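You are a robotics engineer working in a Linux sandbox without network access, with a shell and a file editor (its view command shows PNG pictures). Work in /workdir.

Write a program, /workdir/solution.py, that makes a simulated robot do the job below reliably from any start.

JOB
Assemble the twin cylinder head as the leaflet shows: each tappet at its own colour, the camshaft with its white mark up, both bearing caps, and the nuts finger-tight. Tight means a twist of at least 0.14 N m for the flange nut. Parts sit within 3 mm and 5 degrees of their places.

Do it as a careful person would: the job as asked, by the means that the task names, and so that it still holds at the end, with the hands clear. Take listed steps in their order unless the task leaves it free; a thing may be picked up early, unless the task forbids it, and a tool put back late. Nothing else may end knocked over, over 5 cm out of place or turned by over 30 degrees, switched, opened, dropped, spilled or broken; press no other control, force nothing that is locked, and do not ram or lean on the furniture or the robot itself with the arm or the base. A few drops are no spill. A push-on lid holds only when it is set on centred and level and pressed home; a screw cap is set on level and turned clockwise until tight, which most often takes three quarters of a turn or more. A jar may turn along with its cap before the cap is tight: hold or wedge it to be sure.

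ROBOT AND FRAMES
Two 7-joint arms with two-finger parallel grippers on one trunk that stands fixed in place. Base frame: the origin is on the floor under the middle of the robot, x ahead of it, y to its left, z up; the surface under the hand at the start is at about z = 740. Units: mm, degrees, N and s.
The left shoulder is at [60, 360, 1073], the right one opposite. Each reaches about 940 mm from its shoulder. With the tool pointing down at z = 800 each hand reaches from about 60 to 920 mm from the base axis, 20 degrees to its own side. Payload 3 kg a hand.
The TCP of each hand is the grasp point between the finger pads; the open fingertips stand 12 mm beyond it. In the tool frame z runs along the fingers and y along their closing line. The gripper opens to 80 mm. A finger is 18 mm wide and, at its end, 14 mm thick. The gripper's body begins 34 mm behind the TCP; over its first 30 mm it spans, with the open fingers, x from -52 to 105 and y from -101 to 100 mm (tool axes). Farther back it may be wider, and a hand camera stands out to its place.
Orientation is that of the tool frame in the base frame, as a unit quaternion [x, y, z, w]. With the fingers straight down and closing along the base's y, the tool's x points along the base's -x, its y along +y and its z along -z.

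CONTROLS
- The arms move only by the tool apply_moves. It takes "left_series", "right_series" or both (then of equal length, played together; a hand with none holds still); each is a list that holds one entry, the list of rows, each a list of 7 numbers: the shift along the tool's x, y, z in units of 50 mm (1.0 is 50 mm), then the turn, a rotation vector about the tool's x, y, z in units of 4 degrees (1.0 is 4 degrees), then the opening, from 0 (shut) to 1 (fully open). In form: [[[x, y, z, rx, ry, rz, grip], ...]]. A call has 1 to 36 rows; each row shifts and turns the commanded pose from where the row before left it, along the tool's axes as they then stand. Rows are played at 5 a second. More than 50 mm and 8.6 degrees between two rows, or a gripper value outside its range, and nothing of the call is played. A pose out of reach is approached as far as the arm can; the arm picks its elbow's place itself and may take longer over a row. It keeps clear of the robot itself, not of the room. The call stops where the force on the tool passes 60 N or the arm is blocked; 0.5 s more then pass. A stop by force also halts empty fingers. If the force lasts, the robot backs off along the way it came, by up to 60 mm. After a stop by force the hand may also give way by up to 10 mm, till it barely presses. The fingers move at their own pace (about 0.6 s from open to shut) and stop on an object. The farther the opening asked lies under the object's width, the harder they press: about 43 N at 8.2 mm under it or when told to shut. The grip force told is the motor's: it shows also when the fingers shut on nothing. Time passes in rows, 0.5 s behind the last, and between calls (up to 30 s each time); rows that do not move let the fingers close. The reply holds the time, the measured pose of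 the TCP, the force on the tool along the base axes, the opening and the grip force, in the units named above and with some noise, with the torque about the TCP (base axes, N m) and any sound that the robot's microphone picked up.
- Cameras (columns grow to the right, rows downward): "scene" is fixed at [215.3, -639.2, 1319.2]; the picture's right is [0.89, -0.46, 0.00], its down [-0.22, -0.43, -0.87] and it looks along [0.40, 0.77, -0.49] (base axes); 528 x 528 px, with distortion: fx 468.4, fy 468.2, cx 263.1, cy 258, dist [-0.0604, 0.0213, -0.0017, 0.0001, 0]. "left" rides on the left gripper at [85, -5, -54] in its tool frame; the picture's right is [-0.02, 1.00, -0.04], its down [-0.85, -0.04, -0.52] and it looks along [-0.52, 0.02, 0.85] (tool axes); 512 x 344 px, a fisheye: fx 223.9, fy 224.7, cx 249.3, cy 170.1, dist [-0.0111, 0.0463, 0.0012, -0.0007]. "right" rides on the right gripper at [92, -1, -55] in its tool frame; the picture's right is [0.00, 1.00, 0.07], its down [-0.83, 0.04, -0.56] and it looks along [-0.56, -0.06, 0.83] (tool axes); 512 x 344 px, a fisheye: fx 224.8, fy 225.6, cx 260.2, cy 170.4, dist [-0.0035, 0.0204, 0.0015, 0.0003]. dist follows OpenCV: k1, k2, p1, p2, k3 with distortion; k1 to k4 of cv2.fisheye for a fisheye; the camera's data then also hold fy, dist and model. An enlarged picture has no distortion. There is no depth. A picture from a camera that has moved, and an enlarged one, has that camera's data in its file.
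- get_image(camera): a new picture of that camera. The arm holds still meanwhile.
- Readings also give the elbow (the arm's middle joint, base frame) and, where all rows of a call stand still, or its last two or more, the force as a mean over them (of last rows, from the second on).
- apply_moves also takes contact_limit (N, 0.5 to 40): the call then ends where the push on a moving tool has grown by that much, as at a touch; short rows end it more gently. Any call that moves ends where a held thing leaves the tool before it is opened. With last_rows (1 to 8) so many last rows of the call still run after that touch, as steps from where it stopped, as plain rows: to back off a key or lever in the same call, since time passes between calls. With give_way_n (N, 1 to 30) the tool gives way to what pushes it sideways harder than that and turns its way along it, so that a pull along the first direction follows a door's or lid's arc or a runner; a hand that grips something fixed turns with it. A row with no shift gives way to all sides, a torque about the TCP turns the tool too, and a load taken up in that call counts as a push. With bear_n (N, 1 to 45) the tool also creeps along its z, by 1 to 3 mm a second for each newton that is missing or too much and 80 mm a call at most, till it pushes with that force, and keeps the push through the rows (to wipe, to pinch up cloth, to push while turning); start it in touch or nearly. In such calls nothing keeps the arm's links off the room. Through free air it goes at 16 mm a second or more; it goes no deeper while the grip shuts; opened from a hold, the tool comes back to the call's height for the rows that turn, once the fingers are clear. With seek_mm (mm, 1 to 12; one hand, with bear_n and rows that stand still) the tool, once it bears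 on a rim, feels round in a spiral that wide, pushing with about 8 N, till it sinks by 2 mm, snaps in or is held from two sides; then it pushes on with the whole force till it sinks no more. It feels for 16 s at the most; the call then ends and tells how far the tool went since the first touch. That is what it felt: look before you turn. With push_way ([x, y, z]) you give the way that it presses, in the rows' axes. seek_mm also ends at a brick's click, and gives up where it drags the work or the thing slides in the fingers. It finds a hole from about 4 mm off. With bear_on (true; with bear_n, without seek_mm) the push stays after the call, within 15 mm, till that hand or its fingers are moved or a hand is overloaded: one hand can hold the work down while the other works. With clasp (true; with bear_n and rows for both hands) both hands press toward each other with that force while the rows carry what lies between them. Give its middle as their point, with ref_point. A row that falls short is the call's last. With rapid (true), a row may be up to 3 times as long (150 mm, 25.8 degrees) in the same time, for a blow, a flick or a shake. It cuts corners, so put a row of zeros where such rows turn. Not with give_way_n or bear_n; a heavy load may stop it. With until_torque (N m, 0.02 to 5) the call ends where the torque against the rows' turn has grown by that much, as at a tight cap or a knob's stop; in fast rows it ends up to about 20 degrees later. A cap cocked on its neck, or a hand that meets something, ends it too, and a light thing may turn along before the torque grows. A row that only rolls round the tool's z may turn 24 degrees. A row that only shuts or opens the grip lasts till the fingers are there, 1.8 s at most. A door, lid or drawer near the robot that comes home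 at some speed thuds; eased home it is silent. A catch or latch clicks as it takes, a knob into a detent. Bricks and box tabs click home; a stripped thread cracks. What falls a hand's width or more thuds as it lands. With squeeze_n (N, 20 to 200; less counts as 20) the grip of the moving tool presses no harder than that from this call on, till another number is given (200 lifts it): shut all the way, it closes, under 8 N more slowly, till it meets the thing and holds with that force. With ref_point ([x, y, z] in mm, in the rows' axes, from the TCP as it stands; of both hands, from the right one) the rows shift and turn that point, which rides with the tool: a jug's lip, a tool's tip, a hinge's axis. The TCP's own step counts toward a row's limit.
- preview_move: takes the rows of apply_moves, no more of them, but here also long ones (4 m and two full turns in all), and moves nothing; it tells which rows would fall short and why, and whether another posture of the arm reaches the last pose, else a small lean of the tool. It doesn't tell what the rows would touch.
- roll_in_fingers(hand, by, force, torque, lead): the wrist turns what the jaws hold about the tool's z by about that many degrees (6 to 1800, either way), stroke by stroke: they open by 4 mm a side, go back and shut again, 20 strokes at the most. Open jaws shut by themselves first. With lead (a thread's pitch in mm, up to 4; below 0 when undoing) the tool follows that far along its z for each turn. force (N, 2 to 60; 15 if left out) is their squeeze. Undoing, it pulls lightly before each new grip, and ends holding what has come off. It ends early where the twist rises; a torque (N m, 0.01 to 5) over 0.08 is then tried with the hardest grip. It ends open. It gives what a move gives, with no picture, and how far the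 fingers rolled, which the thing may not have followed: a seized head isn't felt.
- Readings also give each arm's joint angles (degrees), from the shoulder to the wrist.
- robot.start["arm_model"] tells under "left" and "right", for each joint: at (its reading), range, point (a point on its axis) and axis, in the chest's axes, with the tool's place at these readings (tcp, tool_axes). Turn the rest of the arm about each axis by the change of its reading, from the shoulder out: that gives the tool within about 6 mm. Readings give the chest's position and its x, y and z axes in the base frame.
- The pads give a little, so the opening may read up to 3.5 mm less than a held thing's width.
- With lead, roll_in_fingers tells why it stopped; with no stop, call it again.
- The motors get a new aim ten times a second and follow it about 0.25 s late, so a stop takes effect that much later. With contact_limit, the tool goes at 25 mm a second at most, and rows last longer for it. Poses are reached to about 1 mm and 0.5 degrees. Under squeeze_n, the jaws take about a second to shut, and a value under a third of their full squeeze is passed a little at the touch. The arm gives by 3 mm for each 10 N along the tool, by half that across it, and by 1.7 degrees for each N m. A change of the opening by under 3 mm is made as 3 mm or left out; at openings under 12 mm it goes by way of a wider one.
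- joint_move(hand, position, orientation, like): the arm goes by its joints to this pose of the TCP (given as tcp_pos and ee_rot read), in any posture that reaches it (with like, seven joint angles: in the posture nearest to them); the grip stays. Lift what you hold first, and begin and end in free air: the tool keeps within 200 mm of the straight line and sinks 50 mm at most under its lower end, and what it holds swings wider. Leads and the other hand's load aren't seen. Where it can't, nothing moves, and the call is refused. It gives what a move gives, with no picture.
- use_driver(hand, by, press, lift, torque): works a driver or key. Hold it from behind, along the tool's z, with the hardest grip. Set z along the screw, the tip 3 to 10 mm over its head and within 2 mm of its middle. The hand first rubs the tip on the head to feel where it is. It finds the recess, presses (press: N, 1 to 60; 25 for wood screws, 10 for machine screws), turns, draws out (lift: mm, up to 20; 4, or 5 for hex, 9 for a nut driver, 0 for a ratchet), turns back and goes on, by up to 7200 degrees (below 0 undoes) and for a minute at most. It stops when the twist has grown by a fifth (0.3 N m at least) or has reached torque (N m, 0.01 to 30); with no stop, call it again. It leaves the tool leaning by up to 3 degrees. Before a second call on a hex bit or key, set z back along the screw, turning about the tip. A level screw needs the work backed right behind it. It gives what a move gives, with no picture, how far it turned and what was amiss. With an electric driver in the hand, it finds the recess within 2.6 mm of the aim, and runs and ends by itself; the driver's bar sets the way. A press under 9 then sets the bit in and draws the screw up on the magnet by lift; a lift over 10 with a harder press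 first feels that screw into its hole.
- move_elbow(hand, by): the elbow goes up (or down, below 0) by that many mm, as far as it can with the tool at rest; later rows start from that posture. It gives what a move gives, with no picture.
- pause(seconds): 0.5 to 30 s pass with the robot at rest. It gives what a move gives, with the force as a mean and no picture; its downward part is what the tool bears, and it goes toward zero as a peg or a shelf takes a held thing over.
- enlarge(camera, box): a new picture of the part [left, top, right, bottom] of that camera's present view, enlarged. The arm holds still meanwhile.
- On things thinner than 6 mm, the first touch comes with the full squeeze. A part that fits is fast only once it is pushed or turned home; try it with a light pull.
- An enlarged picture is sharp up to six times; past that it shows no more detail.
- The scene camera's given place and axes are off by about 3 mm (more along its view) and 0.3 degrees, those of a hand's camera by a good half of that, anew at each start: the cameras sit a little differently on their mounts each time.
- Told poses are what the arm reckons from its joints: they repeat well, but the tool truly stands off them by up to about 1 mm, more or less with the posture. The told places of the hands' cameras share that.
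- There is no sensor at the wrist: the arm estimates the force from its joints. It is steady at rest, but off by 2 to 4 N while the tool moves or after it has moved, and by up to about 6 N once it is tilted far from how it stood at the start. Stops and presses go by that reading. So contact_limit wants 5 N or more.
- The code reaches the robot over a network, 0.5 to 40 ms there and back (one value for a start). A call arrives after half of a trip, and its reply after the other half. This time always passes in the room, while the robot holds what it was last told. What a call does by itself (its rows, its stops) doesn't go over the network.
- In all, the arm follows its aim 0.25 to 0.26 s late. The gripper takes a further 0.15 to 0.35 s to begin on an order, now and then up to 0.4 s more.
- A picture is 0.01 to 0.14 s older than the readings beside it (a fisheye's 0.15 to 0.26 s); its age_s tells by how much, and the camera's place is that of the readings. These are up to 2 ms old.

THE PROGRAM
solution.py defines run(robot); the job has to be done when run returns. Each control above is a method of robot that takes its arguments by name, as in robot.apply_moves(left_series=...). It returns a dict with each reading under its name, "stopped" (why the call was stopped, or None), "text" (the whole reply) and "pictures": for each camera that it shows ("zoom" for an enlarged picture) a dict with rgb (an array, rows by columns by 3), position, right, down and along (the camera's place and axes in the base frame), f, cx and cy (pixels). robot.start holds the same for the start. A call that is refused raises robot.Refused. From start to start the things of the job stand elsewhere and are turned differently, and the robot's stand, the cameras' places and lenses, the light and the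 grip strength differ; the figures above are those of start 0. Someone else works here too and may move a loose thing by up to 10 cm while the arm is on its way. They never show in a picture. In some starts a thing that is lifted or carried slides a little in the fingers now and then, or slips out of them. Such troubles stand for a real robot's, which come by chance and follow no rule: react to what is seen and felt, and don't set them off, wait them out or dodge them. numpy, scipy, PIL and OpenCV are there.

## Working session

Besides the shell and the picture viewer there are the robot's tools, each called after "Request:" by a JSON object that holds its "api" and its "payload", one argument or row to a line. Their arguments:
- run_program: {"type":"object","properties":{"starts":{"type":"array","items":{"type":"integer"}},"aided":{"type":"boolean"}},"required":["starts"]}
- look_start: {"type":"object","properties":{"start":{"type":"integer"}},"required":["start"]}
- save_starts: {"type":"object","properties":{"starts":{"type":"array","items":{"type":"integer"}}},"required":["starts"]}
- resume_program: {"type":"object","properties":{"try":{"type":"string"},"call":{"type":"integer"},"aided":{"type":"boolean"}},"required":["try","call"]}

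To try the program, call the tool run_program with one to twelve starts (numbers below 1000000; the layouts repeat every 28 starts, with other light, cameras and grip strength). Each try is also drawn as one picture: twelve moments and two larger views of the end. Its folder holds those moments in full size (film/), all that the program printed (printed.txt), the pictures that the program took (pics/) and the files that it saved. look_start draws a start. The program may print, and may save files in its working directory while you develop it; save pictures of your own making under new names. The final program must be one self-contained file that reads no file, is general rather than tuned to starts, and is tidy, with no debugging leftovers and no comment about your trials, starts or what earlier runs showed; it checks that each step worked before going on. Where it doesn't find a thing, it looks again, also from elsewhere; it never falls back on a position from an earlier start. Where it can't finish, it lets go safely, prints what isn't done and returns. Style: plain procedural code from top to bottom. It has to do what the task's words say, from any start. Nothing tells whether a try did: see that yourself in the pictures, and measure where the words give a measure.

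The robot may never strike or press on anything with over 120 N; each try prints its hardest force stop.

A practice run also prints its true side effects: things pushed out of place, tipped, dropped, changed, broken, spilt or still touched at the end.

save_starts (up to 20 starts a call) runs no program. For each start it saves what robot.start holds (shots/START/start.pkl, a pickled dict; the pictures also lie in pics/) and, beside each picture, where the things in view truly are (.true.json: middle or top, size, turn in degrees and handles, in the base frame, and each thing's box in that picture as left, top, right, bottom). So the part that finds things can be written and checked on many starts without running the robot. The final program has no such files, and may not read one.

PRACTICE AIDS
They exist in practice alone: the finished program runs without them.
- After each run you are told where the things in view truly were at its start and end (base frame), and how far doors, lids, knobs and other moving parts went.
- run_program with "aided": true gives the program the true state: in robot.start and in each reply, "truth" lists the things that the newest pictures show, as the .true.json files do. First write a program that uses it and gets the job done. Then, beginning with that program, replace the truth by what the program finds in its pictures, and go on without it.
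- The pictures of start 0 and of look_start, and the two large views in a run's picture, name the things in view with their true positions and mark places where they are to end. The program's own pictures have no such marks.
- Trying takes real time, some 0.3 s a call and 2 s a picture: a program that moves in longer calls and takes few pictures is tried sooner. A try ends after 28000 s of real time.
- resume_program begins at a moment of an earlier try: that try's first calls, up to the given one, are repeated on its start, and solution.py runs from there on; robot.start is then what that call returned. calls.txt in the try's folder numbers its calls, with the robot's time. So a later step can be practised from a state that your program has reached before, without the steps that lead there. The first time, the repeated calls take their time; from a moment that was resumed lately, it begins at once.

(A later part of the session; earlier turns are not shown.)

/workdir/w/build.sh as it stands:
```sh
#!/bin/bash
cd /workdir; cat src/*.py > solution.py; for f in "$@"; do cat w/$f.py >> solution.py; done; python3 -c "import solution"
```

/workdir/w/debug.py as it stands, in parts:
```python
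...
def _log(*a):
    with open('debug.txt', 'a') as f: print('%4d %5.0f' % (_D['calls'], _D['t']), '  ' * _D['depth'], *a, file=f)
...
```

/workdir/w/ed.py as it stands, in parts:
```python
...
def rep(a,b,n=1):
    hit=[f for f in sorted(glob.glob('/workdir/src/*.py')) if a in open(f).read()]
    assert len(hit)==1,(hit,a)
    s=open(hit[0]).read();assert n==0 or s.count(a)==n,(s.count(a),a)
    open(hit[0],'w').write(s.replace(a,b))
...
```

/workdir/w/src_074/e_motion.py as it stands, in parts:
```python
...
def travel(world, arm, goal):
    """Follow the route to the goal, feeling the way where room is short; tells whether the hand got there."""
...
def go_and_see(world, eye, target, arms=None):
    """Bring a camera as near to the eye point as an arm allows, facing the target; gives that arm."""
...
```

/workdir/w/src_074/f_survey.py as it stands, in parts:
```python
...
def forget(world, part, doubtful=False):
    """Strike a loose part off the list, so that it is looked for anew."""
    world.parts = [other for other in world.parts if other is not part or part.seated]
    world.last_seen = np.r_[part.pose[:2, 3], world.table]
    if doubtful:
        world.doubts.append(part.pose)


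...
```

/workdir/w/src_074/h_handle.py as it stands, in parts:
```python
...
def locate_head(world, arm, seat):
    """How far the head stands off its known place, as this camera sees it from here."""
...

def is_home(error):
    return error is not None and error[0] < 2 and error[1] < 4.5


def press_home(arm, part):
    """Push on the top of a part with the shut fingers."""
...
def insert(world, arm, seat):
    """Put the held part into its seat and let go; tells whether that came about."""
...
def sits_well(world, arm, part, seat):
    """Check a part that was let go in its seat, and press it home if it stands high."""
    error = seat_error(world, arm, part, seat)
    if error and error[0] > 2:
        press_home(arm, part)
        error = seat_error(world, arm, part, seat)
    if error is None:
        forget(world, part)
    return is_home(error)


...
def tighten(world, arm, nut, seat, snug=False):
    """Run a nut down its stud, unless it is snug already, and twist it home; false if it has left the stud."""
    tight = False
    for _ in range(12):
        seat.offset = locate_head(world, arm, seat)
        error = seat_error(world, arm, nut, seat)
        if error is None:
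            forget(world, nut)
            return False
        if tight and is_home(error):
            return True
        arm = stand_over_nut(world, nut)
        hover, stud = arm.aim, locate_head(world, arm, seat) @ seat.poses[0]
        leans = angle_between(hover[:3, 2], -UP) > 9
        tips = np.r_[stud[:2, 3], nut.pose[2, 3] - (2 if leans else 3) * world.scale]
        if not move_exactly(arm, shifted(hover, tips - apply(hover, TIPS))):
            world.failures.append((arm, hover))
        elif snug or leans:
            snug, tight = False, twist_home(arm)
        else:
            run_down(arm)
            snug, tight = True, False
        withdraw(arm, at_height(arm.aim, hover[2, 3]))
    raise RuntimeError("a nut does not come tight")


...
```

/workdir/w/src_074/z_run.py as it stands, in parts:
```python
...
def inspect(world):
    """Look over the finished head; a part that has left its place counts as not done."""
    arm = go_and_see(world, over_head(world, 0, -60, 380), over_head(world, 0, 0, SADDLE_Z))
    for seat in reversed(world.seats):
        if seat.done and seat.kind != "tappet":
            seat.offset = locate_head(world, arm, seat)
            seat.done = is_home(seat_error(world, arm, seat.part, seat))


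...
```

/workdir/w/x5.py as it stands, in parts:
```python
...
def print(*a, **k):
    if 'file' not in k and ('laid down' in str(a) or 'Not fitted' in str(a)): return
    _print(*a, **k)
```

View /workdir/runs/076_start496/film.png

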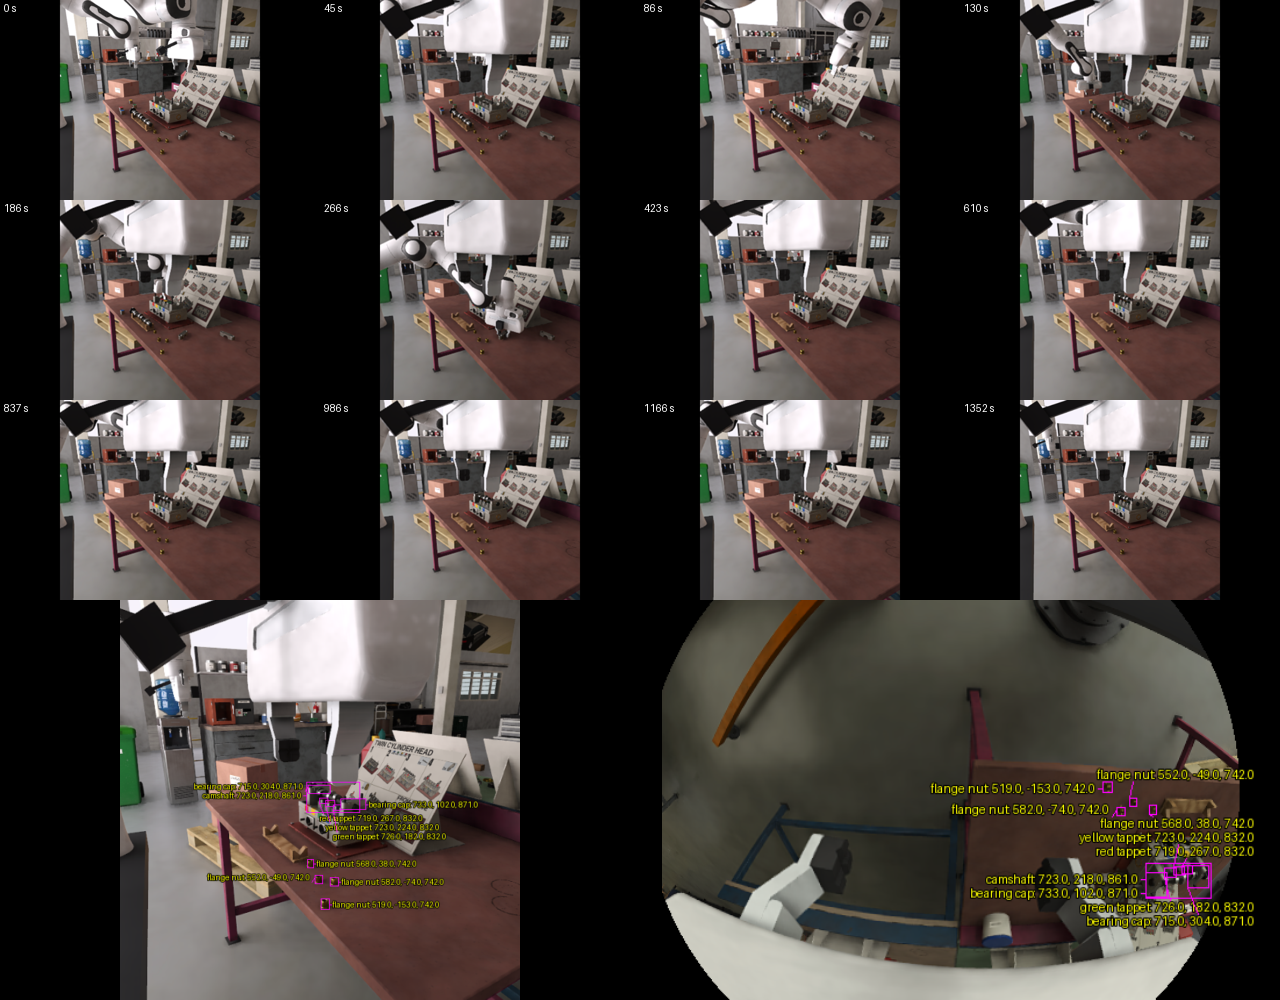

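```bash
cd /workdir; awk '$2>255 && $2<400' runs/076_start496/calls.txt | cut -c1-120 | paste - - - ; ls runs/076_start496/pics | grep png | tr '\n' ' ' | cut -c1-3000
```

```text
155 259.0 s apply_moves	156 259.0 s enlarge	157 260.7 s preview_move
158 262.1 s apply_moves	159 265.7 s apply_moves	160 267.2 s apply_moves
161 267.2 s enlarge	162 267.7 s preview_move	163 275.6 s apply_moves
164 275.6 s enlarge	165 275.8 s enlarge	166 277.4 s apply_moves
167 278.3 s apply_moves	168 281.7 s apply_moves	169 283.2 s apply_moves
170 285.5 s apply_moves	171 285.5 s enlarge	172 293.7 s apply_moves
173 293.9 s preview_move	174 301.6 s apply_moves	175 301.6 s enlarge
176 303.1 s preview_move	177 304.6 s apply_moves	178 308.2 s apply_moves
179 310.4 s apply_moves	180 310.4 s enlarge	181 310.7 s preview_move
182 317.6 s apply_moves	183 317.6 s enlarge	184 317.8 s enlarge
185 319.4 s apply_moves	186 321.6 s apply_moves	187 326.5 s apply_moves
188 328.2 s apply_moves	189 330.5 s apply_moves	190 330.6 s enlarge
191 331.1 s preview_move	192 333.4 s apply_moves	193 333.4 s enlarge
194 333.6 s enlarge	195 335.3 s enlarge	196 337.0 s enlarge
197 339.1 s preview_move	198 341.5 s apply_moves	199 341.5 s enlarge
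200 349.5 s apply_moves	201 351.0 s apply_moves	202 356.4 s apply_moves
203 357.5 s move_elbow	204 357.5 s enlarge	205 361.1 s apply_moves
206 361.1 s enlarge	207 368.9 s apply_moves	208 370.4 s apply_moves
209 371.7 s move_elbow	210 371.7 s enlarge	211 374.9 s apply_moves
212 374.9 s enlarge	213 377.8 s apply_moves	214 377.8 s enlarge
215 382.8 s apply_moves	216 382.8 s enlarge	217 399.6 s apply_moves
218 399.6 s enlarge		
000_left.png 000_right.png 000_scene.png 001_left.png 002_right.png 003_zoom.png 005_zoom.png 006_zoom.png 008_zoom.png 013_zoom.png 017_zoom.png 018_zoom.png 021_zoom.png 022_zoom.png 028_zoom.png 029_zoom.png 033_zoom.png 034_zoom.png 038_zoom.png 039_zoom.png 040_zoom.png 041_zoom.png 042_zoom.png 047_zoom.png 048_zoom.png 049_zoom.png 050_zoom.png 051_zoom.png 053_zoom.png 054_zoom.png 060_zoom.png 061_zoom.png 062_zoom.png 063_zoom.png 064_zoom.png 070_zoom.png 077_zoom.png 081_zoom.png 082_zoom.png 090_zoom.png 094_zoom.png 100_zoom.png 105_zoom.png 106_zoom.png 112_zoom.png 115_zoom.png 121_zoom.png 125_zoom.png 126_zoom.png 132_zoom.png 136_zoom.png 142_zoom.png 145_zoom.png 146_zoom.png 153_zoom.png 157_zoom.png 158_zoom.png 163_zoom.png 164_zoom.png 168_zoom.png 169_zoom.png 170_zoom.png 178_zoom.png 182_zoom.png 185_zoom.png 191_zoom.png 194_zoom.png 195_zoom.png 202_zoom.png 207_zoom.png 212_zoom.png 216_zoom.png 217_zoom.png 223_zoom.png 226_zoom.png 227_zoom.png 228_zoom.png 230_zoom.png 233_zoom.png 239_zoom.png 241_zoom.png 245_zoom.png 247_zoom.png 250_zoom.png 252_zoom.png 255_zoom.png 257_zoom.png 259_zoom.png 262_zoom.png 264_zoom.png 266_zoom.png 269_zoom.png 271_zoom.png 276_zoom.png 279_zoom.png 280_zoom.png 281_zoom.png 282_zoom.png 283_zoom.png 288_zoom.png 289_zoom.png 290_zoom.png 291_zoom.png 292_zoom.png 293_zoom.png 296_zoom.png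 297_zoom.png 298_zoom.png 299_zoom.png 304_zoom.png 308_zoom.png 309_zoom.png 313_zoom.png 314_zoom.png 320_zoom.png 321_zoom.png 322_zoom.png 323_zoom.png 324_zoom.png 325_zoom.png 326_zoom.png 327_zoom.png 328_zoom.png 334_zoom.png 335_zoom.png 339_zoom.png 343_zoom.png 344_zoom.png 345_zoom.png 349_zoom.png 352_zoom.png 355_zoom.png 356_zoom.png 357_zoom.png 358_zoom.png 359_zoom.png 360_zoom.png 361_zoom.png 364_zoom.png 365_zoom.png 369_zoom.png 371_zoom.png 374_zoom.png 376_zoom.png 378_zoom.png 380_zoom.png 383_zoom.png 385_zoom.png 387_zoom.png 389_zoom.png 392_zoom.png 394_zoom.png 396_zoom.png 398_zoom.png 402_zoom.png 405_zoom.png 406_zoom.png 407_zoom.png 408_zoom.png 409_zoom.png 413_zoom.png 414_zoom.png 415_zoom.png 416_zoom.png 417_zoom.png 420_zoom.png 421_zoom.png 422_zoom.png 423_zoom.png 424_zoom.png 429_zoom.png 433_zoom.png 434_zoom.png 438_zoom.png 439_zoom.png 440_zoom.png 445_zoom.png 446_zoom.png 447_zoom.png 449_zoom.png 450_zoom.png 451_zoom.png 452_zoom.png 453_zoom.png 458_zoom.png 459_zoom.png 463_zoom.png 468_zoom.png 469_zoom.png 470_zoom.png 474_zoom.png 477_zoom.png 480_zoom.png 481_zoom.png 482_zoom.png 483_zoom.png 484_zoom.png 485_zoom.png 486_zoom.png 487_zoom.png 488_zoom.png 491_zoom.png 492_zoom.png 495_zoom.png 497_zoom.png 501_zoom.png 503_zoom.png 505_zoom.png 507_zoom.png 509_zoom.png 511_zoom.png 514_zoom.png 516_zoom.png 518_zoom.png 520_zoom.png 522_zoom.png 525_zoom.png 528_zoom.png 531_zoom.png 532_zoom.png 533_zoom.png 534_zoom.png 535_zoom.png 536_zoom.png 540_zoom.png 541_zoom.png 542_zoom.png 543_zoom.png 546_zoom.png 547_zoom.png 548_zoo
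```

```bash
cd /workdir; P=runs/076_start496/pics; python3 w/mont.py w/m.png 3 0.8 $P/194_zoom.png $P/195_zoom.png $P/202_zoom.png $P/207_zoom.png $P/212_zoom.png $P/216_zoom.png $P/217_zoom.png $P/223_zoom.png $P/226_zoom.png; cat $P/223_zoom.json; sed -n '/^def picture/,/^def /p;/^def go_and_see/,/^def /p' src/e_motion.py; cat w/debug.py | head -120
```

```text
{"position": [761.9, 108.1, 1026.0], "right": [0.1755, -0.9844, 0.0002], "down": [-0.9827, -0.1752, -0.0594], "along": [0.0586, 0.0102, -0.9982], "f": 541.4, "cx": 259.5, "cy": 70.9, "age_s": 0.152}def picture(world, arm, point, radius, without=None):
    """An enlarged view of the room round a point; what else is known may hide things in it."""
    ball = point + radius * unit(shell((-1, 1), (-1, 1), (-1, 1), 0.5))
    pixels = project(dict(arm.lens, pose=arm.tool @ arm.mount), ball)
    middle, (height, _, _) = arm.lens["cx"], arm.lens["rgb"].shape
    low = np.clip(pixels.min(0), (middle - 210, 0), (middle + 190, height - 20))
    high = np.clip(pixels.max(0), low + 20, (middle + 210, height))
    reply = arm.robot.enlarge(camera=arm.hand, box=[int(value) for value in (*low, *high)])
    view = make_view(reply["pictures"]["zoom"], arm.gains)
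    view["tool"] = view["pose"] @ inverse(arm.told_mount)
    view["pose"] = view["tool"] @ arm.mount
    view["fingers"] = [(finger_model(arm.gap), view["tool"])]
    view["screens"] = view["fingers"] + known_things(world, without)
    if arm.part and arm.part is not without:
        view["screens"].append((arm.part.model, view["tool"] @ arm.held))
    return view


def calibrate_camera(world, arm):
def go_and_see(world, eye, target, arms=None):
    """Bring a camera as near to the eye point as an arm allows, facing the target; gives that arm."""
    options = []
    for arm, back, yaw, pitch in itertools.product(arms or world.arms, (0, -60, 60, -120, 120, 200, 300, 400),
                                                   range(-180, 180, 20), (0, 12, 24)):
        place = eye - back * unit((eye - arm.shoulder) * (1, 1, 0))
        pose = tool_frame(place, yaw, pitch) @ frame(-arm.mount[:3, 3])
        askew = angle_between(target - place, pose[:3, :3] @ (-0.36, 0, 0.93))
        effort = strain(arm, pose)
        if effort < 0.9:
            switch = distance(arm.aim, arm.parking) < 30
            cost = abs(back) / 20 + (askew / 12) ** 2 + 2 * effort + turn_between(arm.parking, pose) / 50 + switch
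            options.append((cost, arm, pose))
    options = ((arm, pose) for _, arm, pose in sorted(options, key=lambda option: option[0])
               if room_for(world, arm, body_of(arm, 80), pose, limit=25) > 20)
    for arm, pose in itertools.islice(options, 0, 40, 4):
        arm.opening = 80.0
        if can_follow(world, arm, pose) and travel(world, arm, pose):
            return arm
    raise RuntimeError("no hand gets to where it could see the work")




# ================================================================ development wrappers
import time as _time, pickle as _pickle, os as _os, traceback as _tb
from PIL import Image as _Image
np.set_printoptions(precision=2, suppress=True, linewidth=200)
_D = dict(n=0, calls=0, t=0, truth=[], world=None, depth=0, pics=0, t0=_time.time(), reply={}, events=[])
def _log(*a):
    with open('debug.txt', 'a') as f: print('%4d %5.0f' % (_D['calls'], _D['t']), '  ' * _D['depth'], *a, file=f)
def _fmt(x):
    if isinstance(x, np.ndarray) and x.shape == (4, 4):
        return 'P(%s y%.1f t%.1f)' % (x[:3, 3].round(1), np.degrees(np.arctan2(-x[0,1],x[1,1])), angle_between(x[:3, 2], UP))
    if isinstance(x, np.ndarray): return str(x.round(2)) if x.size < 8 else 'arr'
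    if isinstance(x, SimpleNamespace):
        if hasattr(x, 'arms'): _D['world'] = x; return ''
        if hasattr(x, 'hand'): return x.hand
        if hasattr(x, 'poses'): return 'seat' + (str(x.poses[0][:3, 3].round(1)) if _D['depth'] == 0 else '')
        if hasattr(x, 'checked'): return '%s %s w%.1f c%.1f' % (x.arm.hand, _fmt(x.tool), x.opening, x.cost)
        return '{' + ' '.join(_fmt(v) for k, v in vars(x).items() if k not in ('model','views')) + '}'
    if isinstance(x, dict): return ''
    if isinstance(x, (list, tuple)): return '(' + ','.join(_fmt(v) for v in x[:4]) + ')'
    if isinstance(x, (float, np.floating)): return '%.2f' % x
    return str(x)
def _trace(name, pre=True):
    if name not in globals(): return
    f = globals()[name]
    def g(*a, **k):
        s = name + ' ' + ' '.join(_fmt(v) for v in a) + ''.join(' %s=%s' % (n, _fmt(v)) for n, v in k.items()); t = _time.process_time()
        if pre: _log(s)
        _D['depth'] += 1
        try: r = f(*a, **k)
        finally: _D['depth'] -= 1
        if name == 'locate_head': _log('  head off', apply(r, a[2].poses[0][:3, 3]) - a[2].poses[0][:3, 3], Rotation.from_matrix(r[:3, :3]).as_rotvec(degrees=True), [round(b[2], 2) for b in _last[-1]['best'].values()]); return r
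        _log(('<' + name) if pre else s, '->', _fmt(r), '[%.1fs]' % (_time.process_time() - t) if _time.process_time() - t > 1 else '')
        if name in _EVENT and (r is None or r is False): _D['events'].append('%s@%d' % (name, _D['calls']))
        return r
    globals()[name] = g
_EVENT = ('pick', 'sits_well', 'tighten', 'travel', 'line_up', 'lower_in', 'look_again', 'measure_held')
for _n in ('inspect align_camshaft measure_head survey go_and_see install pick insert set_down tighten line_up lower_in sits_well search_head press_home drag_clear').split(): _trace(_n)
for _n in ('find_head find_leaflet identify fit_camshaft find_long_thing travel look_again measure_held locate_head forget seat_error plan_grip').split(): _trace(_n, False)
_fit = fit; _picture = picture; _last = []
def picture(*a, **k):
    _flush()
    v = _picture(*a, **k); v['id'] = _D['calls']; v['best'] = {}; _last.append(v)
    if _D.get('keep'): _pickle.dump({k: x for k, x in v.items() if k in ('f','fy','cx','cy','pose','tool','fisheye')} | dict(truth=_D['truth'], gap=a[1].gap), open('v%04d.pkl' % v['id'], 'wb'))
    return v
def fit(model, pose, views, *a, **k):
    r = _fit(model, pose, views, *a, **k)
    for v in views:
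        key = len(model['edges'])
        if 'best' in v and r[1] >= v['best'].get(key, (0, 0, 0.2))[2]: v['best'][key] = (model, r[0], r[1], v['pose'], list(v['screens']))
    return r
_note = note
def note(arm, reply, resync=False):
    aim = arm.aim; r = _note(arm, reply, resync)
    if not r and not reply['stopped'] and not resync: _log('  ! short', arm.hand, (arm.tool - aim)[:3, 3], round(turn_between(arm.tool, aim), 1), reply[arm.hand + '_joint angles'], reply['text'].split('chest axes')[-1].split('\n')[1:])
    return r
_sf = set_fingers
def set_fingers(arm, o, **k):
    _sf(arm, o, **k)
    if o == 0: _log('  shut', arm.gap, _D['reply'][arm.hand + '_finger_force'])
_refit = refit
def refit(part, pose, views, slack, axes=np.eye(3)):
    r = _refit(part, pose, views, slack, axes); b = views[0].get('best', {}).get(len(part.model['edges']), (0, 0, 0))[2]
    _log('  refit', part.kind, '%.2f' % b, None if r is None else ((r - pose)[:3, 3] @ axes, Rotation.from_matrix(r[:3, :3] @ pose[:3, :3].T).as_rotvec(degrees=True) @ axes).__repr__().replace('array', '').replace(' ', ''))
    return r
def _flush(keep=3):
    while len(_last) > keep:
        v = _last.pop(0); im = np.ascontiguousarray(v['rgb']).copy()
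        for j, (m, T, s, P, sc) in enumerate(v['best'].values()):
            w = dict(v, pose=P, screens=sc); c = [(0, 255, 0), (255, 0, 255), (0, 255, 255)][j % 3]
            for u in project(w, visible_edges(m, T, w)[0]): cv2.circle(im, (int(u[0] * 8), int(u[1] * 8)), 7, c, -1, cv2.LINE_AA, 3)
            cv2.putText(im, '%.2f' % s, (70 + 60 * j, 18), 0, .6, c, 2)
        cv2.putText(im, '%d' % v['id'], (2, 18), 0, .6, (255, 255, 0), 2)
        _Image.fromarray(im).save('o%04d.jpg' % v['id'], quality=80)
class _Robot:
    def __init__(self, r): self._r = r
    def __getattr__(self, n):
        x = getattr(self._r, n)
        if n in ('start', 'Refused'): return x
        def g(**k):
            if n == 'apply_moves' and '_hook' in globals(): _hook(self._r, k)
            r = x(**k); _D['calls'] += 1; _D['t'] = r.get('time_s', _D['t']); _D['truth'] = r.get('truth', _D['truth'])
            h = k.get('hand') or ('left' if 'left_series' in k else 'right')
            if h + '_joint angles' in r:
                _D['reply'] = r
                with open('joints.txt', 'a') as f: print([_D['calls'], n, h, r[h + '_joint angles'], r[h + '_elbow'], r[h + '_tcp_pos'], r[h + '_ee_rot']], file=f)
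            if n == 'preview_move':
                if any('fall short' in q for q in r): _log('  preview:', r['text'][:230].replace('\n', ' '))
            elif n not in ('enlarge', 'get_image') and (r['stopped'] or n != 'apply_moves' or (len(k) > 1 and k.get("contact_limit") not in (9, 20) and "squeeze_n" not in k)):
                _log('  *', n, {a: b for a, b in k.items() if 'series' not in a}, r[h + '_tcp_pos'], 'F', r[h + '_contact_force'], 'gap', r[h + '_finger_gap'], r['text'].split('chest axes')[-1].split('\n')[1:])
            elif 'heard' in r['text']: _log('  * heard', r['text'].split('heard')[1][:60])
            return r
        return g
_assemble = assemble
def assemble(world):
    try: _assemble(world)
    except Exception: _log(_tb.format_exc()); raise
_run = run
def run(robot):
    try: _run(_Robot(robot))
    except Exception as e: print(''.join(_tb.format_exception(e)[-2:])[-300:]); _log(_tb.format_exc())
    finally:
        _flush(0); w = _D['world']
        if w is not None and hasattr(w, 'head'):
            if _D['truth']:
                T = [t for c in ('scene', 'left', 'right') for t in robot.get_image(camera=c).get('truth', [])]
                T = {(t['name'], tuple(t['centre'])): t for t in _D['truth'] + T if t['name'] != 'leaflet'}; E = {}
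                for t in T.values():
                    kind = t['name'].split()[-1]; c = np.array(t['centre'])
                    P = [apply(s.poses[0], (-14 * w.scale * (kind == 'camshaft'), 0, 0)) for s in w.seats if s.kind == kind and (s.colour or '') in t['name']]
                    if P: E.setdefault(kind, []).append((min(np.linalg.norm(p - c) for p in P), t['tilt']))
                print('TRUE', *['%s%d %.1f/%d' % (k[:3], len(e), *np.max(e, 0)) for k, e in E.items()])
            _log('head', _fmt(w.head), w.scale, [_fmt(p) for _, p in w.fixtures[1:]])
            for p in w.parts: _log(_fmt(p), (apply(inverse(w.head), p.pose[:3, 3]) / w.scale).round(1))
            _Image.fromarray((w.bare[::-1, ::-1] * 255).astype(np.uint8)).save('bare.png')
            for a in w.arms: a.robot = None; a.lens = {k: v for k, v in a.lens.items() if k != 'log'}
            w.bare_head = [{k: x for k, x in v.items() if k not in ('log', 'best')} for v in w.bare_head]
            _pickle.dump(w, open('world.pkl', 'wb'))
        print('real %.0f cpu %.0f' % (_time.time() - _D['t0'], _time.process_time()), *_D['events'])
```

View /workdir/w/m.png

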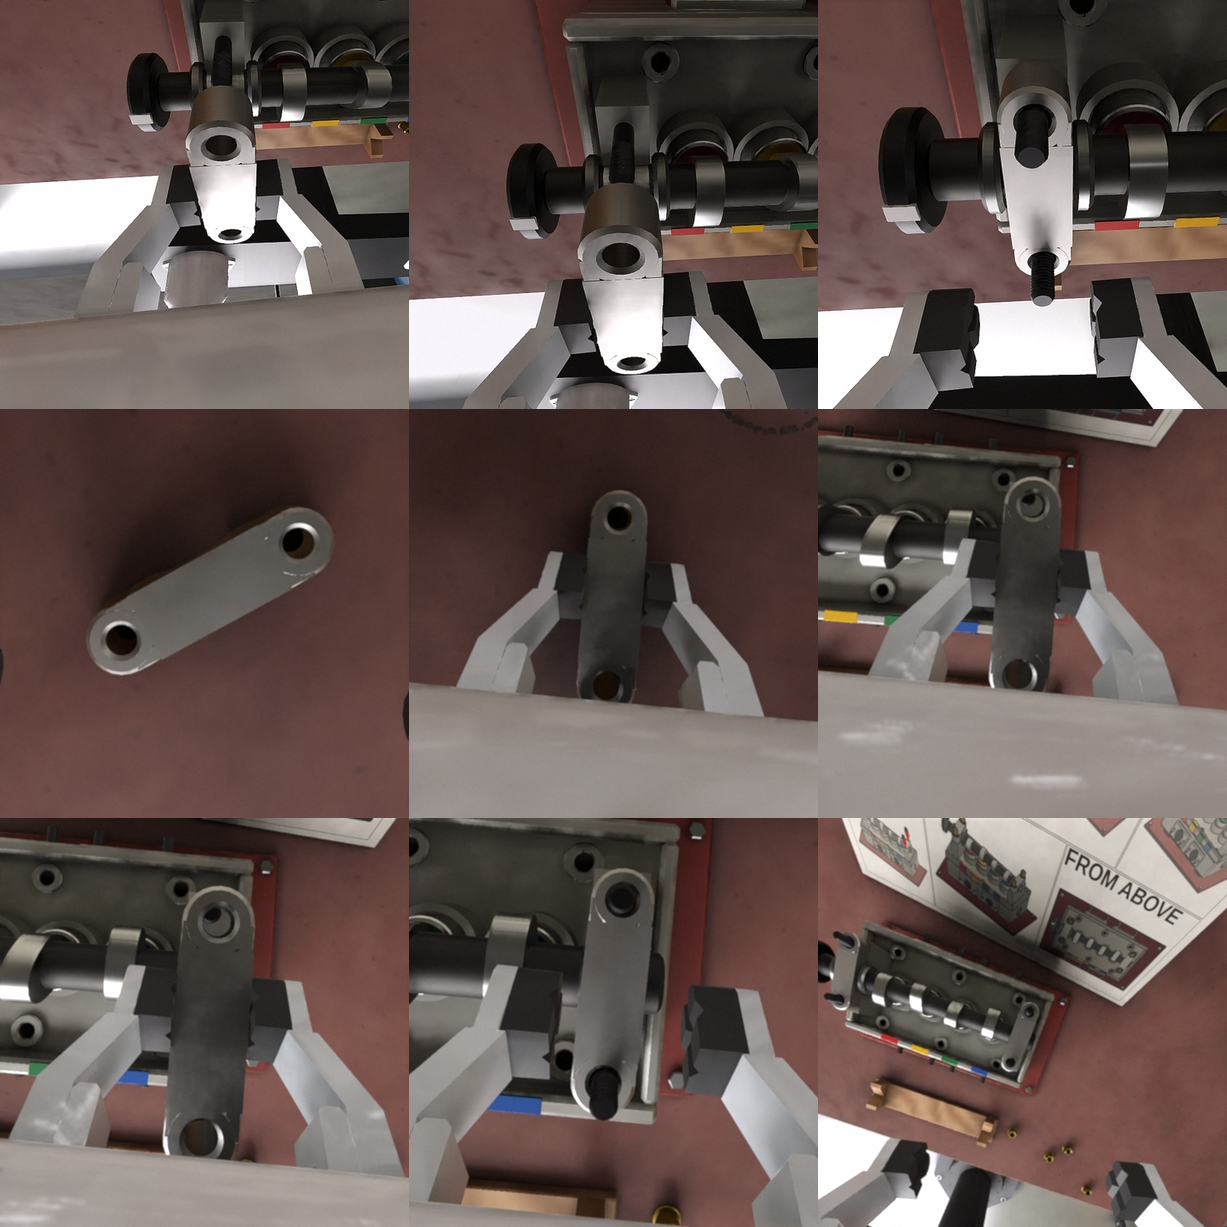

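```bash
cd /workdir; cat > w/seatsc.py <<'E'
import glob,re,collections,numpy as np,sys
S=collections.defaultdict(list)
for f in sorted(glob.glob('runs/0[5-9]*/debug.txt')):
    last=None; ctx=None
    for l in open(f):
        w=l.split()
        if len(w)<3: continue
        if w[2] in('sits_well','tighten','inspect','align_camshaft'): ctx=w[2]
        if w[2]=='refit': last=(w[3],float(w[4]))
        if w[2]=='seat_error' and last:
            S[ctx,last[0]].append((last[1],f.split('/')[1],w[0],'None' in l.split('->')[-1])); last=None
for k,v in sorted(S.items()):
    v.sort(); s=np.array([a[0] for a in v]); print(k,len(v),np.percentile(s,[1,5,25,50]).round(2),v[:6])
E
python3 w/seatsc.py; sed -n '/^def travel/,/^def /p;/^def make_way/,/^def /p;/^def move(/,/^def /p;/^def can_follow/,/^def /p' src/e_motion.py; grep -n "^def " src/e_motion.py
```

```text
('align_camshaft', 'camshaft') 181 [0.43 0.46 0.48 0.5 ] [(0.41, '069_start427', '87', False), (0.43, '069_start427', '168', False), (0.43, '069_start427', '171', False), (0.45, '053_start243', '177', False), (0.45, '054_start274', '178', False), (0.45, '054_start294', '188', False)]
('align_camshaft', 'nut') 80 [0.71 0.74 0.76 0.77] [(0.69, '053_start238', '384', False), (0.71, '053_start236', '341', False), (0.72, '053_start240', '318', False), (0.74, '053_start242', '311', False), (0.74, '053_start243', '254', False), (0.74, '053_start243', '290', False)]
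('inspect', 'camshaft') 55 [0.45 0.47 0.49 0.51] [(0.43, '069_start427', '181', False), (0.47, '053_start236', '362', False), (0.47, '053_start242', '332', False), (0.47, '053_start245', '578', False), (0.47, '054_start254', '316', False), (0.47, '054_start274', '321', False)]
('inspect', 'cap') 110 [0.5  0.52 0.57 0.6 ] [(0.47, '053_start236', '356', False), (0.5, '069_start424', '445', False), (0.5, '074_start474', '648', False), (0.51, '067_start392', '393', False), (0.51, '067_start397', '170', False), (0.52, '054_start254', '310', False)]
('inspect', 'nut') 112 [0.57 0.6  0.68 0.73] [(0.56, '074_start449', '551', False), (0.57, '074_start452', '531', False), (0.58, '074_start450', '557', False), (0.59, '074_start451', '581', False), (0.59, '074_start474', '646', False), (0.6, '074_start448', '533', False)]
('sits_well', 'camshaft') 99 [0.41 0.43 0.47 0.49] [(0.41, '051_start44', '353', False), (0.41, '051_start44', '431', False), (0.41, '069_start427', '84', False), (0.43, '051_start31', '242', False), (0.43, '051_start31', '303', False), (0.43, '051_start44', '249', False)]
('sits_well', 'cap') 127 [0.47 0.55 0.59 0.62] [(0.42, '059_start397', '533', False), (0.46, '059_start392', '427', False), (0.51, '067_start425', '153', False), (0.52, '070_start412', '243', False), (0.52, '074_start449', '172', False), (0.54, '058_start399', '153', False)]
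('sits_well', 'tappet') 176 [0.69 0.73 0.77 0.8 ] [(0.64, '051_start50', '99', False), (0.69, '051_start44', '131', False), (0.69, '054_start282', '185', False), (0.7, '052_start34', '125', False), (0.7, '053_start238', '80', False), (0.7, '054_start274', '130', False)]
('tighten', 'nut') 224 [0.59 0.6  0.64 0.67] [(0.5, '074_start449', '496', False), (0.58, '074_start453', '377', False), (0.59, '074_start449', '230', False), (0.59, '074_start453', '417', False), (0.59, '074_start453', '421', False), (0.59, '074_start453', '456', False)]
def move(arm, goal, step=20, **options):
    """Move in a straight line; tells whether the hand got there."""
    return play(arm, line(arm.aim, goal, step) + [goal], **options)


def move_exactly(arm, goal, step=4, tolerance=0.45):
def travel(world, arm, goal):
    """Follow the route to the goal, feeling the way where room is short; tells whether the hand got there."""
    way, clear = route(world, arm, goal)
    if not play(arm, way[:clear] + [way[clear - 1]]):
        return False
    raise_elbow(arm)
    return clear == len(way) or move(arm, goal, 8, contact_limit=12)


def make_way(world, arm):
def make_way(world, arm):
    """Park every hand but this one, in a second go if the first falls short."""
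    for other in world.arms * 2:
        if other is not arm and distance(other.aim, other.parking) > 30:
            travel(world, other, other.parking)


def can_follow(world, arm, goal):
def can_follow(world, arm, goal):
    """Park the other hand and ask whether this one can travel to the goal."""
    make_way(world, arm)
    way, _ = route(world, arm, goal)
    try:
        reply = arm.robot.preview_move(**rows_through(arm, way[::-(len(way) // 36 + 1)][::-1]))
    except arm.robot.Refused:
        return False
    return not any("fall short" in key for key in reply)


def picture(world, arm, point, radius, without=None):
6:def read_tool(reading, hand):
12:def new_arm(robot, hand):
28:def note(arm, reply, resync=False):
39:def rows_through(arm, poses):
49:def play(arm, poses, **options):
60:def rows_for(start, goal, step):
65:def eased(rows):
72:def line(start, goal, step):
76:def move(arm, goal, step=20, **options):
81:def move_exactly(arm, goal, step=4, tolerance=0.45):
91:def withdraw(arm, goal):
97:def set_fingers(arm, opening):
102:def to_polar(arm, pose):
111:def stance(arm):
118:def from_polar(arm, polar):
123:def lean_for(direction):
129:def wrist_points(arm, pose):
138:def strain(arm, pose):
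147:def sweep(arm, stops, step):
155:def known_things(world, without=None):
162:def clearance(points, things, limit=25):
174:def within(points, corners, margin):
178:def room_for(world, arm, points, pose, without=None, limit=10):
187:def body_of(arm, opening):
191:def climb(world, arm, body, stops):
202:def route(world, arm, goal):
221:def raise_elbow(arm):
227:def travel(world, arm, goal):
236:def make_way(world, arm):
243:def can_follow(world, arm, goal):
254:def picture(world, arm, point, radius, without=None):
272:def calibrate_camera(world, arm):
285:def go_and_see(world, eye, target, arms=None):
```

```bash
cd /workdir; cat w/ed.py; cat w/quick.py; python3 - <<'E'
import sys; sys.path.insert(0,'w')
from ed import *
rep('''def is_home(error):''','''def check_seat(world, arm, part, seat):
    """A part's error in its seat; a small one that does not show from here is also looked for from both sides.

    One that shows nowhere is forgotten.
    """
    start, opening, spot = arm.aim, arm.opening, seat.poses[0][:3, 3]
    error = seat_error(world, arm, part, seat)
    for side in (-100, 100):
        if error is None and part.kind != "camshaft":
            go_and_see(world, spot + world.head[:3, :3] @ (side, -60, 220), spot, [arm])
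            seat.offset = locate_head(world, arm, seat)
            error = seat_error(world, arm, part, seat)
            arm.opening = opening
            travel(world, arm, start)
    if error is None:
        forget(world, part)
    return error


def is_home(error):''')
rep('''    error = seat_error(world, arm, part, seat)
    if error and error[0] > 2:
        press_home(arm, part)
        error = seat_error(world, arm, part, seat)
    if error is None:
        forget(world, part)
    return is_home(error)''','''    error = check_seat(world, arm, part, seat)
    if error and error[0] > 2:
        press_home(arm, part)
        error = check_seat(world, arm, part, seat)
    return is_home(error)''')
rep('''        error = seat_error(world, arm, nut, seat)
        if error is None:
            forget(world, nut)
            return False''','''        error = check_seat(world, arm, nut, seat)
        if error is None:
            return False''')
rep('''            seat.done = is_home(seat_error(world, arm, seat.part, seat))''','''            seat.done = is_home(check_seat(world, arm, seat.part, seat))''')
E
cat > w/x16.py <<'E'


# forced misses of the first (and every other time the second) look at a seat
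_cs = check_seat; _se = seat_error; _M = dict(skip=0, n=0)
def check_seat(world, arm, part, seat):
    _M['n'] += 1
    _M['skip'] = 0 if part.kind == 'camshaft' else 1 + _M['n'] % 2
    try: return _cs(world, arm, part, seat)
    finally: _M['skip'] = 0
def seat_error(world, arm, part, seat):
    pose = part.pose; r = _se(world, arm, part, seat)
    if _M['skip']:
        _M['skip'] -= 1; part.pose = pose; _log('  FORCED MISS'); return None
    return r
E
w/build.sh debug quick x16; diff -r src w/src_074 | head -70
```

```text
import glob
def rep(a,b,n=1):
    hit=[f for f in sorted(glob.glob('/workdir/src/*.py')) if a in open(f).read()]
    assert len(hit)==1,(hit,a)
    s=open(hit[0]).read();assert n==0 or s.count(a)==n,(s.count(a),a)
    open(hit[0],'w').write(s.replace(a,b))
def fun(name,text):
    import re
    hit=[f for f in sorted(glob.glob('/workdir/src/*.py')) if f'\ndef {name}(' in open(f).read()]
    assert len(hit)==1,(hit,name)
    s=open(hit[0]).read();a=s.index(f'\ndef {name}(')+1;b=s.find('\n\n\n',a);b=len(s) if b<0 else b+3
    open(hit[0],'w').write(s[:a]+(text.strip('\n')+'\n\n\n' if text.strip() else '')+s[b:])


def tighten(world, arm, nut, seat):
    e = seat_error(world, arm, nut, seat)
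    if e is None: forget(world, nut)
    return e is not None
_is_home = is_home
def is_home(e): return _is_home(e) or (e is not None and _tb.extract_stack()[-2].name == 'inspect' and 3 < e[0] < 10)
def retighten(world): pass
diff -r src/h_handle.py w/src_074/h_handle.py
251,269d250
< def check_seat(world, arm, part, seat):
<     """A part's error in its seat; a small one that does not show from here is also looked for from both sides.
< 
<     One that shows nowhere is forgotten.
<     """
<     start, opening, spot = arm.aim, arm.opening, seat.poses[0][:3, 3]
<     error = seat_error(world, arm, part, seat)
<     for side in (-100, 100):
<         if error is None and part.kind != "camshaft":
<             go_and_see(world, spot + world.head[:3, :3] @ (side, -60, 220), spot, [arm])
<             seat.offset = locate_head(world, arm, seat)
<             error = seat_error(world, arm, part, seat)
<             arm.opening = opening
<             travel(world, arm, start)
<     if error is None:
<         forget(world, part)
<     return error
< 
< 
300c281
<     error = check_seat(world, arm, part, seat)
---
>     error = seat_error(world, arm, part, seat)
303c284,286
<         error = check_seat(world, arm, part, seat)
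---
>         error = seat_error(world, arm, part, seat)
>     if error is None:
>         forget(world, part)
361c344
<         error = check_seat(world, arm, nut, seat)
---
>         error = seat_error(world, arm, nut, seat)
362a346
>             forget(world, nut)
diff -r src/z_run.py w/src_074/z_run.py
32c32
<             seat.done = is_home(check_seat(world, arm, seat.part, seat))
---
>             seat.done = is_home(seat_error(world, arm, seat.part, seat))
```

Request:
{"api": "run_program", "payload": {
  "starts": [496,504,505,506]
}}

```text
start 496: the program ran to its end; ended at 706 s after 412 calls; force stops 0; side effects: none; picture: runs/077_start496/film.png
truly, at the start (base frame, mm): red tappet middle [484.0, 466.0, 749.0], turned 44.0 degrees; yellow tappet middle [599.0, 622.0, 749.0], turned 161.0 degrees; green tappet middle [592.0, 486.0, 749.0], turned 67.0 degrees; blue tappet middle [476.0, 396.0, 749.0], turned -35.0 degrees; camshaft middle [544.0, 202.0, 770.0], turned -85.0 degrees; bearing cap middle [682.0, -61.0, 744.0], turned -59.0 degrees; bearing cap middle [881.0, -159.0, 744.0], turned 11.0 degrees; flange nut middle [582.0, -74.0, 742.0], turned 97.0 degrees; flange nut middle [519.0, -153.0, 742.0], turned 134.0 degrees; flange nut middle [568.0, 38.0, 742.0], turned -103.0 degrees; flange nut middle [552.0, -49.0, 742.0], turned -176.0 degrees
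truly, at the end (base frame, mm): red tappet middle [719.0, 267.0, 832.0], turned -41.0 degrees; yellow tappet middle [723.0, 224.0, 832.0], turned 165.0 degrees; green tappet middle [726.0, 182.0, 832.0], turned 71.0 degrees; blue tappet middle [730.0, 139.0, 832.0], turned -30.0 degrees; camshaft middle [723.0, 218.0, 861.0], turned -85.0 degrees; bearing cap middle [716.0, 305.0, 871.0], turned -85.0 degrees; bearing cap middle [733.0, 102.0, 871.0], turned 96.0 degrees; flange nut middle [764.0, 105.0, 897.0], turned 95.0 degrees; flange nut middle [686.0, 302.0, 897.0], turned 140.0 degrees; flange nut middle [704.0, 99.0, 897.0], turned -100.0 degrees; flange nut middle [745.0, 307.0, 897.0], turned -175.0 degrees
A cap was laid down for a new grip.
The cylinder head is assembled.
real 834 cpu 113 measure_held@212 pick@214 measure_held@222 measure_held@225 measure_held@226 line_up@226

start 504: the program ran to its end; ended at 1125 s after 591 calls; force stops 0; side effects: none; picture: runs/077_start504/film.png
truly, at the start (base frame, mm): red tappet middle [542.0, 429.0, 754.0], turned 46.0 degrees; yellow tappet middle [489.0, 509.0, 754.0], turned -53.0 degrees; green tappet middle [624.0, 403.0, 754.0], turned 122.0 degrees; blue tappet middle [566.0, 330.0, 754.0], turned -146.0 degrees; camshaft middle [493.0, 134.0, 775.0], turned -95.0 degrees; bearing cap middle [656.0, -123.0, 750.0], turned -148.0 degrees; bearing cap middle [662.0, -261.0, 750.0], turned 98.0 degrees; flange nut middle [445.0, -126.0, 748.0], turned -157.0 degrees; flange nut middle [449.0, -187.0, 748.0], turned 12.0 degrees; flange nut middle [512.0, -41.0, 748.0], turned 15.0 degrees; flange nut middle [547.0, -198.0, 748.0], turned 101.0 degrees
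truly, at the end (base frame, mm): red tappet middle [676.0, 166.0, 835.0], turned -48.0 degrees; yellow tappet middle [672.0, 125.0, 835.0], turned 178.0 degrees; green tappet middle [669.0, 83.0, 835.0], turned 118.0 degrees; blue tappet middle [665.0, 42.0, 835.0], turned -161.0 degrees; camshaft middle [672.0, 119.0, 864.0], turned -95.0 degrees; bearing cap middle [680.0, 203.0, 874.0], turned -95.0 degrees; bearing cap middle [662.0, 5.0, 874.0], turned 84.0 degrees; flange nut middle [709.0, 201.0, 897.0], turned -155.0 degrees; flange nut middle [691.0, 3.0, 897.0], turned 10.0 degrees; flange nut middle [650.0, 206.0, 897.0], turned 10.0 degrees; flange nut middle [633.0, 8.0, 897.0], turned 115.0 degrees
A tappet has slipped out of the fingers.
A camshaft has slipped out of the fingers.
A camshaft has slipped out of the fingers.
A camshaft was laid down for a new grip.
A camshaft was laid down for a new grip.
A camshaft was laid down for a new grip.
A camshaft has slipped out of the fingers.
A camshaft was laid down for a new grip.
A camshaft was laid down for a new grip.
The cylinder head is assembled.
real 1289 cpu 249 travel@99 measure_held@99 line_up@99 travel@192 measure_held@192 line_up@192 travel@228 measure_held@228 line_up@228 line_up@242 line_up@264 line_up@285 line_up@305 travel@307 line_up@323 line_up@342

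start 505: the program ran to its end; ended at 668 s after 394 calls; force stops 0; side effects: none; picture: runs/077_start505/film.png
truly, at the start (base frame, mm): red tappet middle [436.0, 366.0, 745.0], turned 84.0 degrees; yellow tappet middle [673.0, 397.0, 745.0], turned -89.0 degrees; green tappet middle [400.0, 323.0, 745.0], turned -118.0 degrees; blue tappet middle [545.0, 350.0, 745.0], turned 39.0 degrees; camshaft middle [512.0, 112.0, 765.0], turned -79.0 degrees; bearing cap middle [792.0, -85.0, 741.0], turned 174.0 degrees; bearing cap middle [783.0, -209.0, 741.0], turned 175.0 degrees; flange nut middle [612.0, -113.0, 739.0], turned 25.0 degrees; flange nut middle [640.0, -161.0, 739.0], turned -3.0 degrees; flange nut middle [625.0, -81.0, 739.0], turned 162.0 degrees; flange nut middle [687.0, -242.0, 739.0], turned -168.0 degrees
truly, at the end (base frame, mm): red tappet middle [680.0, 191.0, 823.0], turned 5.0 degrees; yellow tappet middle [688.0, 152.0, 823.0], turned -91.0 degrees; green tappet middle [695.0, 113.0, 823.0], turned -138.0 degrees; blue tappet middle [703.0, 74.0, 823.0], turned 20.0 degrees; camshaft middle [689.0, 146.0, 850.0], turned -79.0 degrees; bearing cap middle [710.0, 39.0, 859.0], turned 102.0 degrees; bearing cap middle [673.0, 226.0, 859.0], turned 100.0 degrees; flange nut middle [646.0, 220.0, 882.0], turned 26.0 degrees; flange nut middle [737.0, 45.0, 882.0], turned -139.0 degrees; flange nut middle [701.0, 231.0, 882.0], turned 161.0 degrees; flange nut middle [682.0, 34.0, 882.0], turned -169.0 degrees
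The cylinder head is assembled.
real 770 cpu 111

start 506: the program ran to its end; ended at 768 s after 456 calls; force stops 0; side effects: none; picture: runs/077_start506/film.png
truly, at the start (base frame, mm): red tappet middle [608.0, 292.0, 751.0], turned 65.0 degrees; yellow tappet middle [556.0, 342.0, 751.0], turned -142.0 degrees; green tappet middle [446.0, 369.0, 751.0], turned -105.0 degrees; blue tappet middle [532.0, 195.0, 751.0], turned 31.0 degrees; camshaft middle [406.0, 32.0, 758.0], turned 92.0 degrees; bearing cap middle [625.0, -283.0, 747.0], turned -50.0 degrees; bearing cap middle [559.0, -389.0, 747.0], turned -94.0 degrees; flange nut middle [378.0, -185.0, 746.0], turned 95.0 degrees; flange nut middle [392.0, -376.0, 746.0], turned -54.0 degrees; flange nut middle [601.0, -225.0, 746.0], turned -11.0 degrees; flange nut middle [369.0, -248.0, 746.0], turned 164.0 degrees
truly, at the end (base frame, mm): red tappet middle [618.0, 19.0, 825.0], turned -32.0 degrees; yellow tappet middle [614.0, -19.0, 825.0], turned -149.0 degrees; green tappet middle [610.0, -56.0, 825.0], turned -105.0 degrees; blue tappet middle [605.0, -94.0, 825.0], turned -95.0 degrees; camshaft middle [613.0, -25.0, 851.0], turned -96.0 degrees; bearing cap middle [602.0, -127.0, 860.0], turned -97.0 degrees; bearing cap middle [621.0, 52.0, 860.0], turned -97.0 degrees; flange nut middle [648.0, 49.0, 881.0], turned 99.0 degrees; flange nut middle [576.0, -124.0, 881.0], turned -51.0 degrees; flange nut middle [628.0, -130.0, 881.0], turned -6.0 degrees; flange nut middle [595.0, 55.0, 881.0], turned 159.0 degrees
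A tappet has slipped out of the fingers.
A tappet was laid down for a new grip.
A tappet has slipped out of the fingers.
The cylinder head is assembled.
real 905 cpu 161 travel@166 measure_held@166 line_up@166 line_up@179 travel@199 measure_held@199 line_up@199
```

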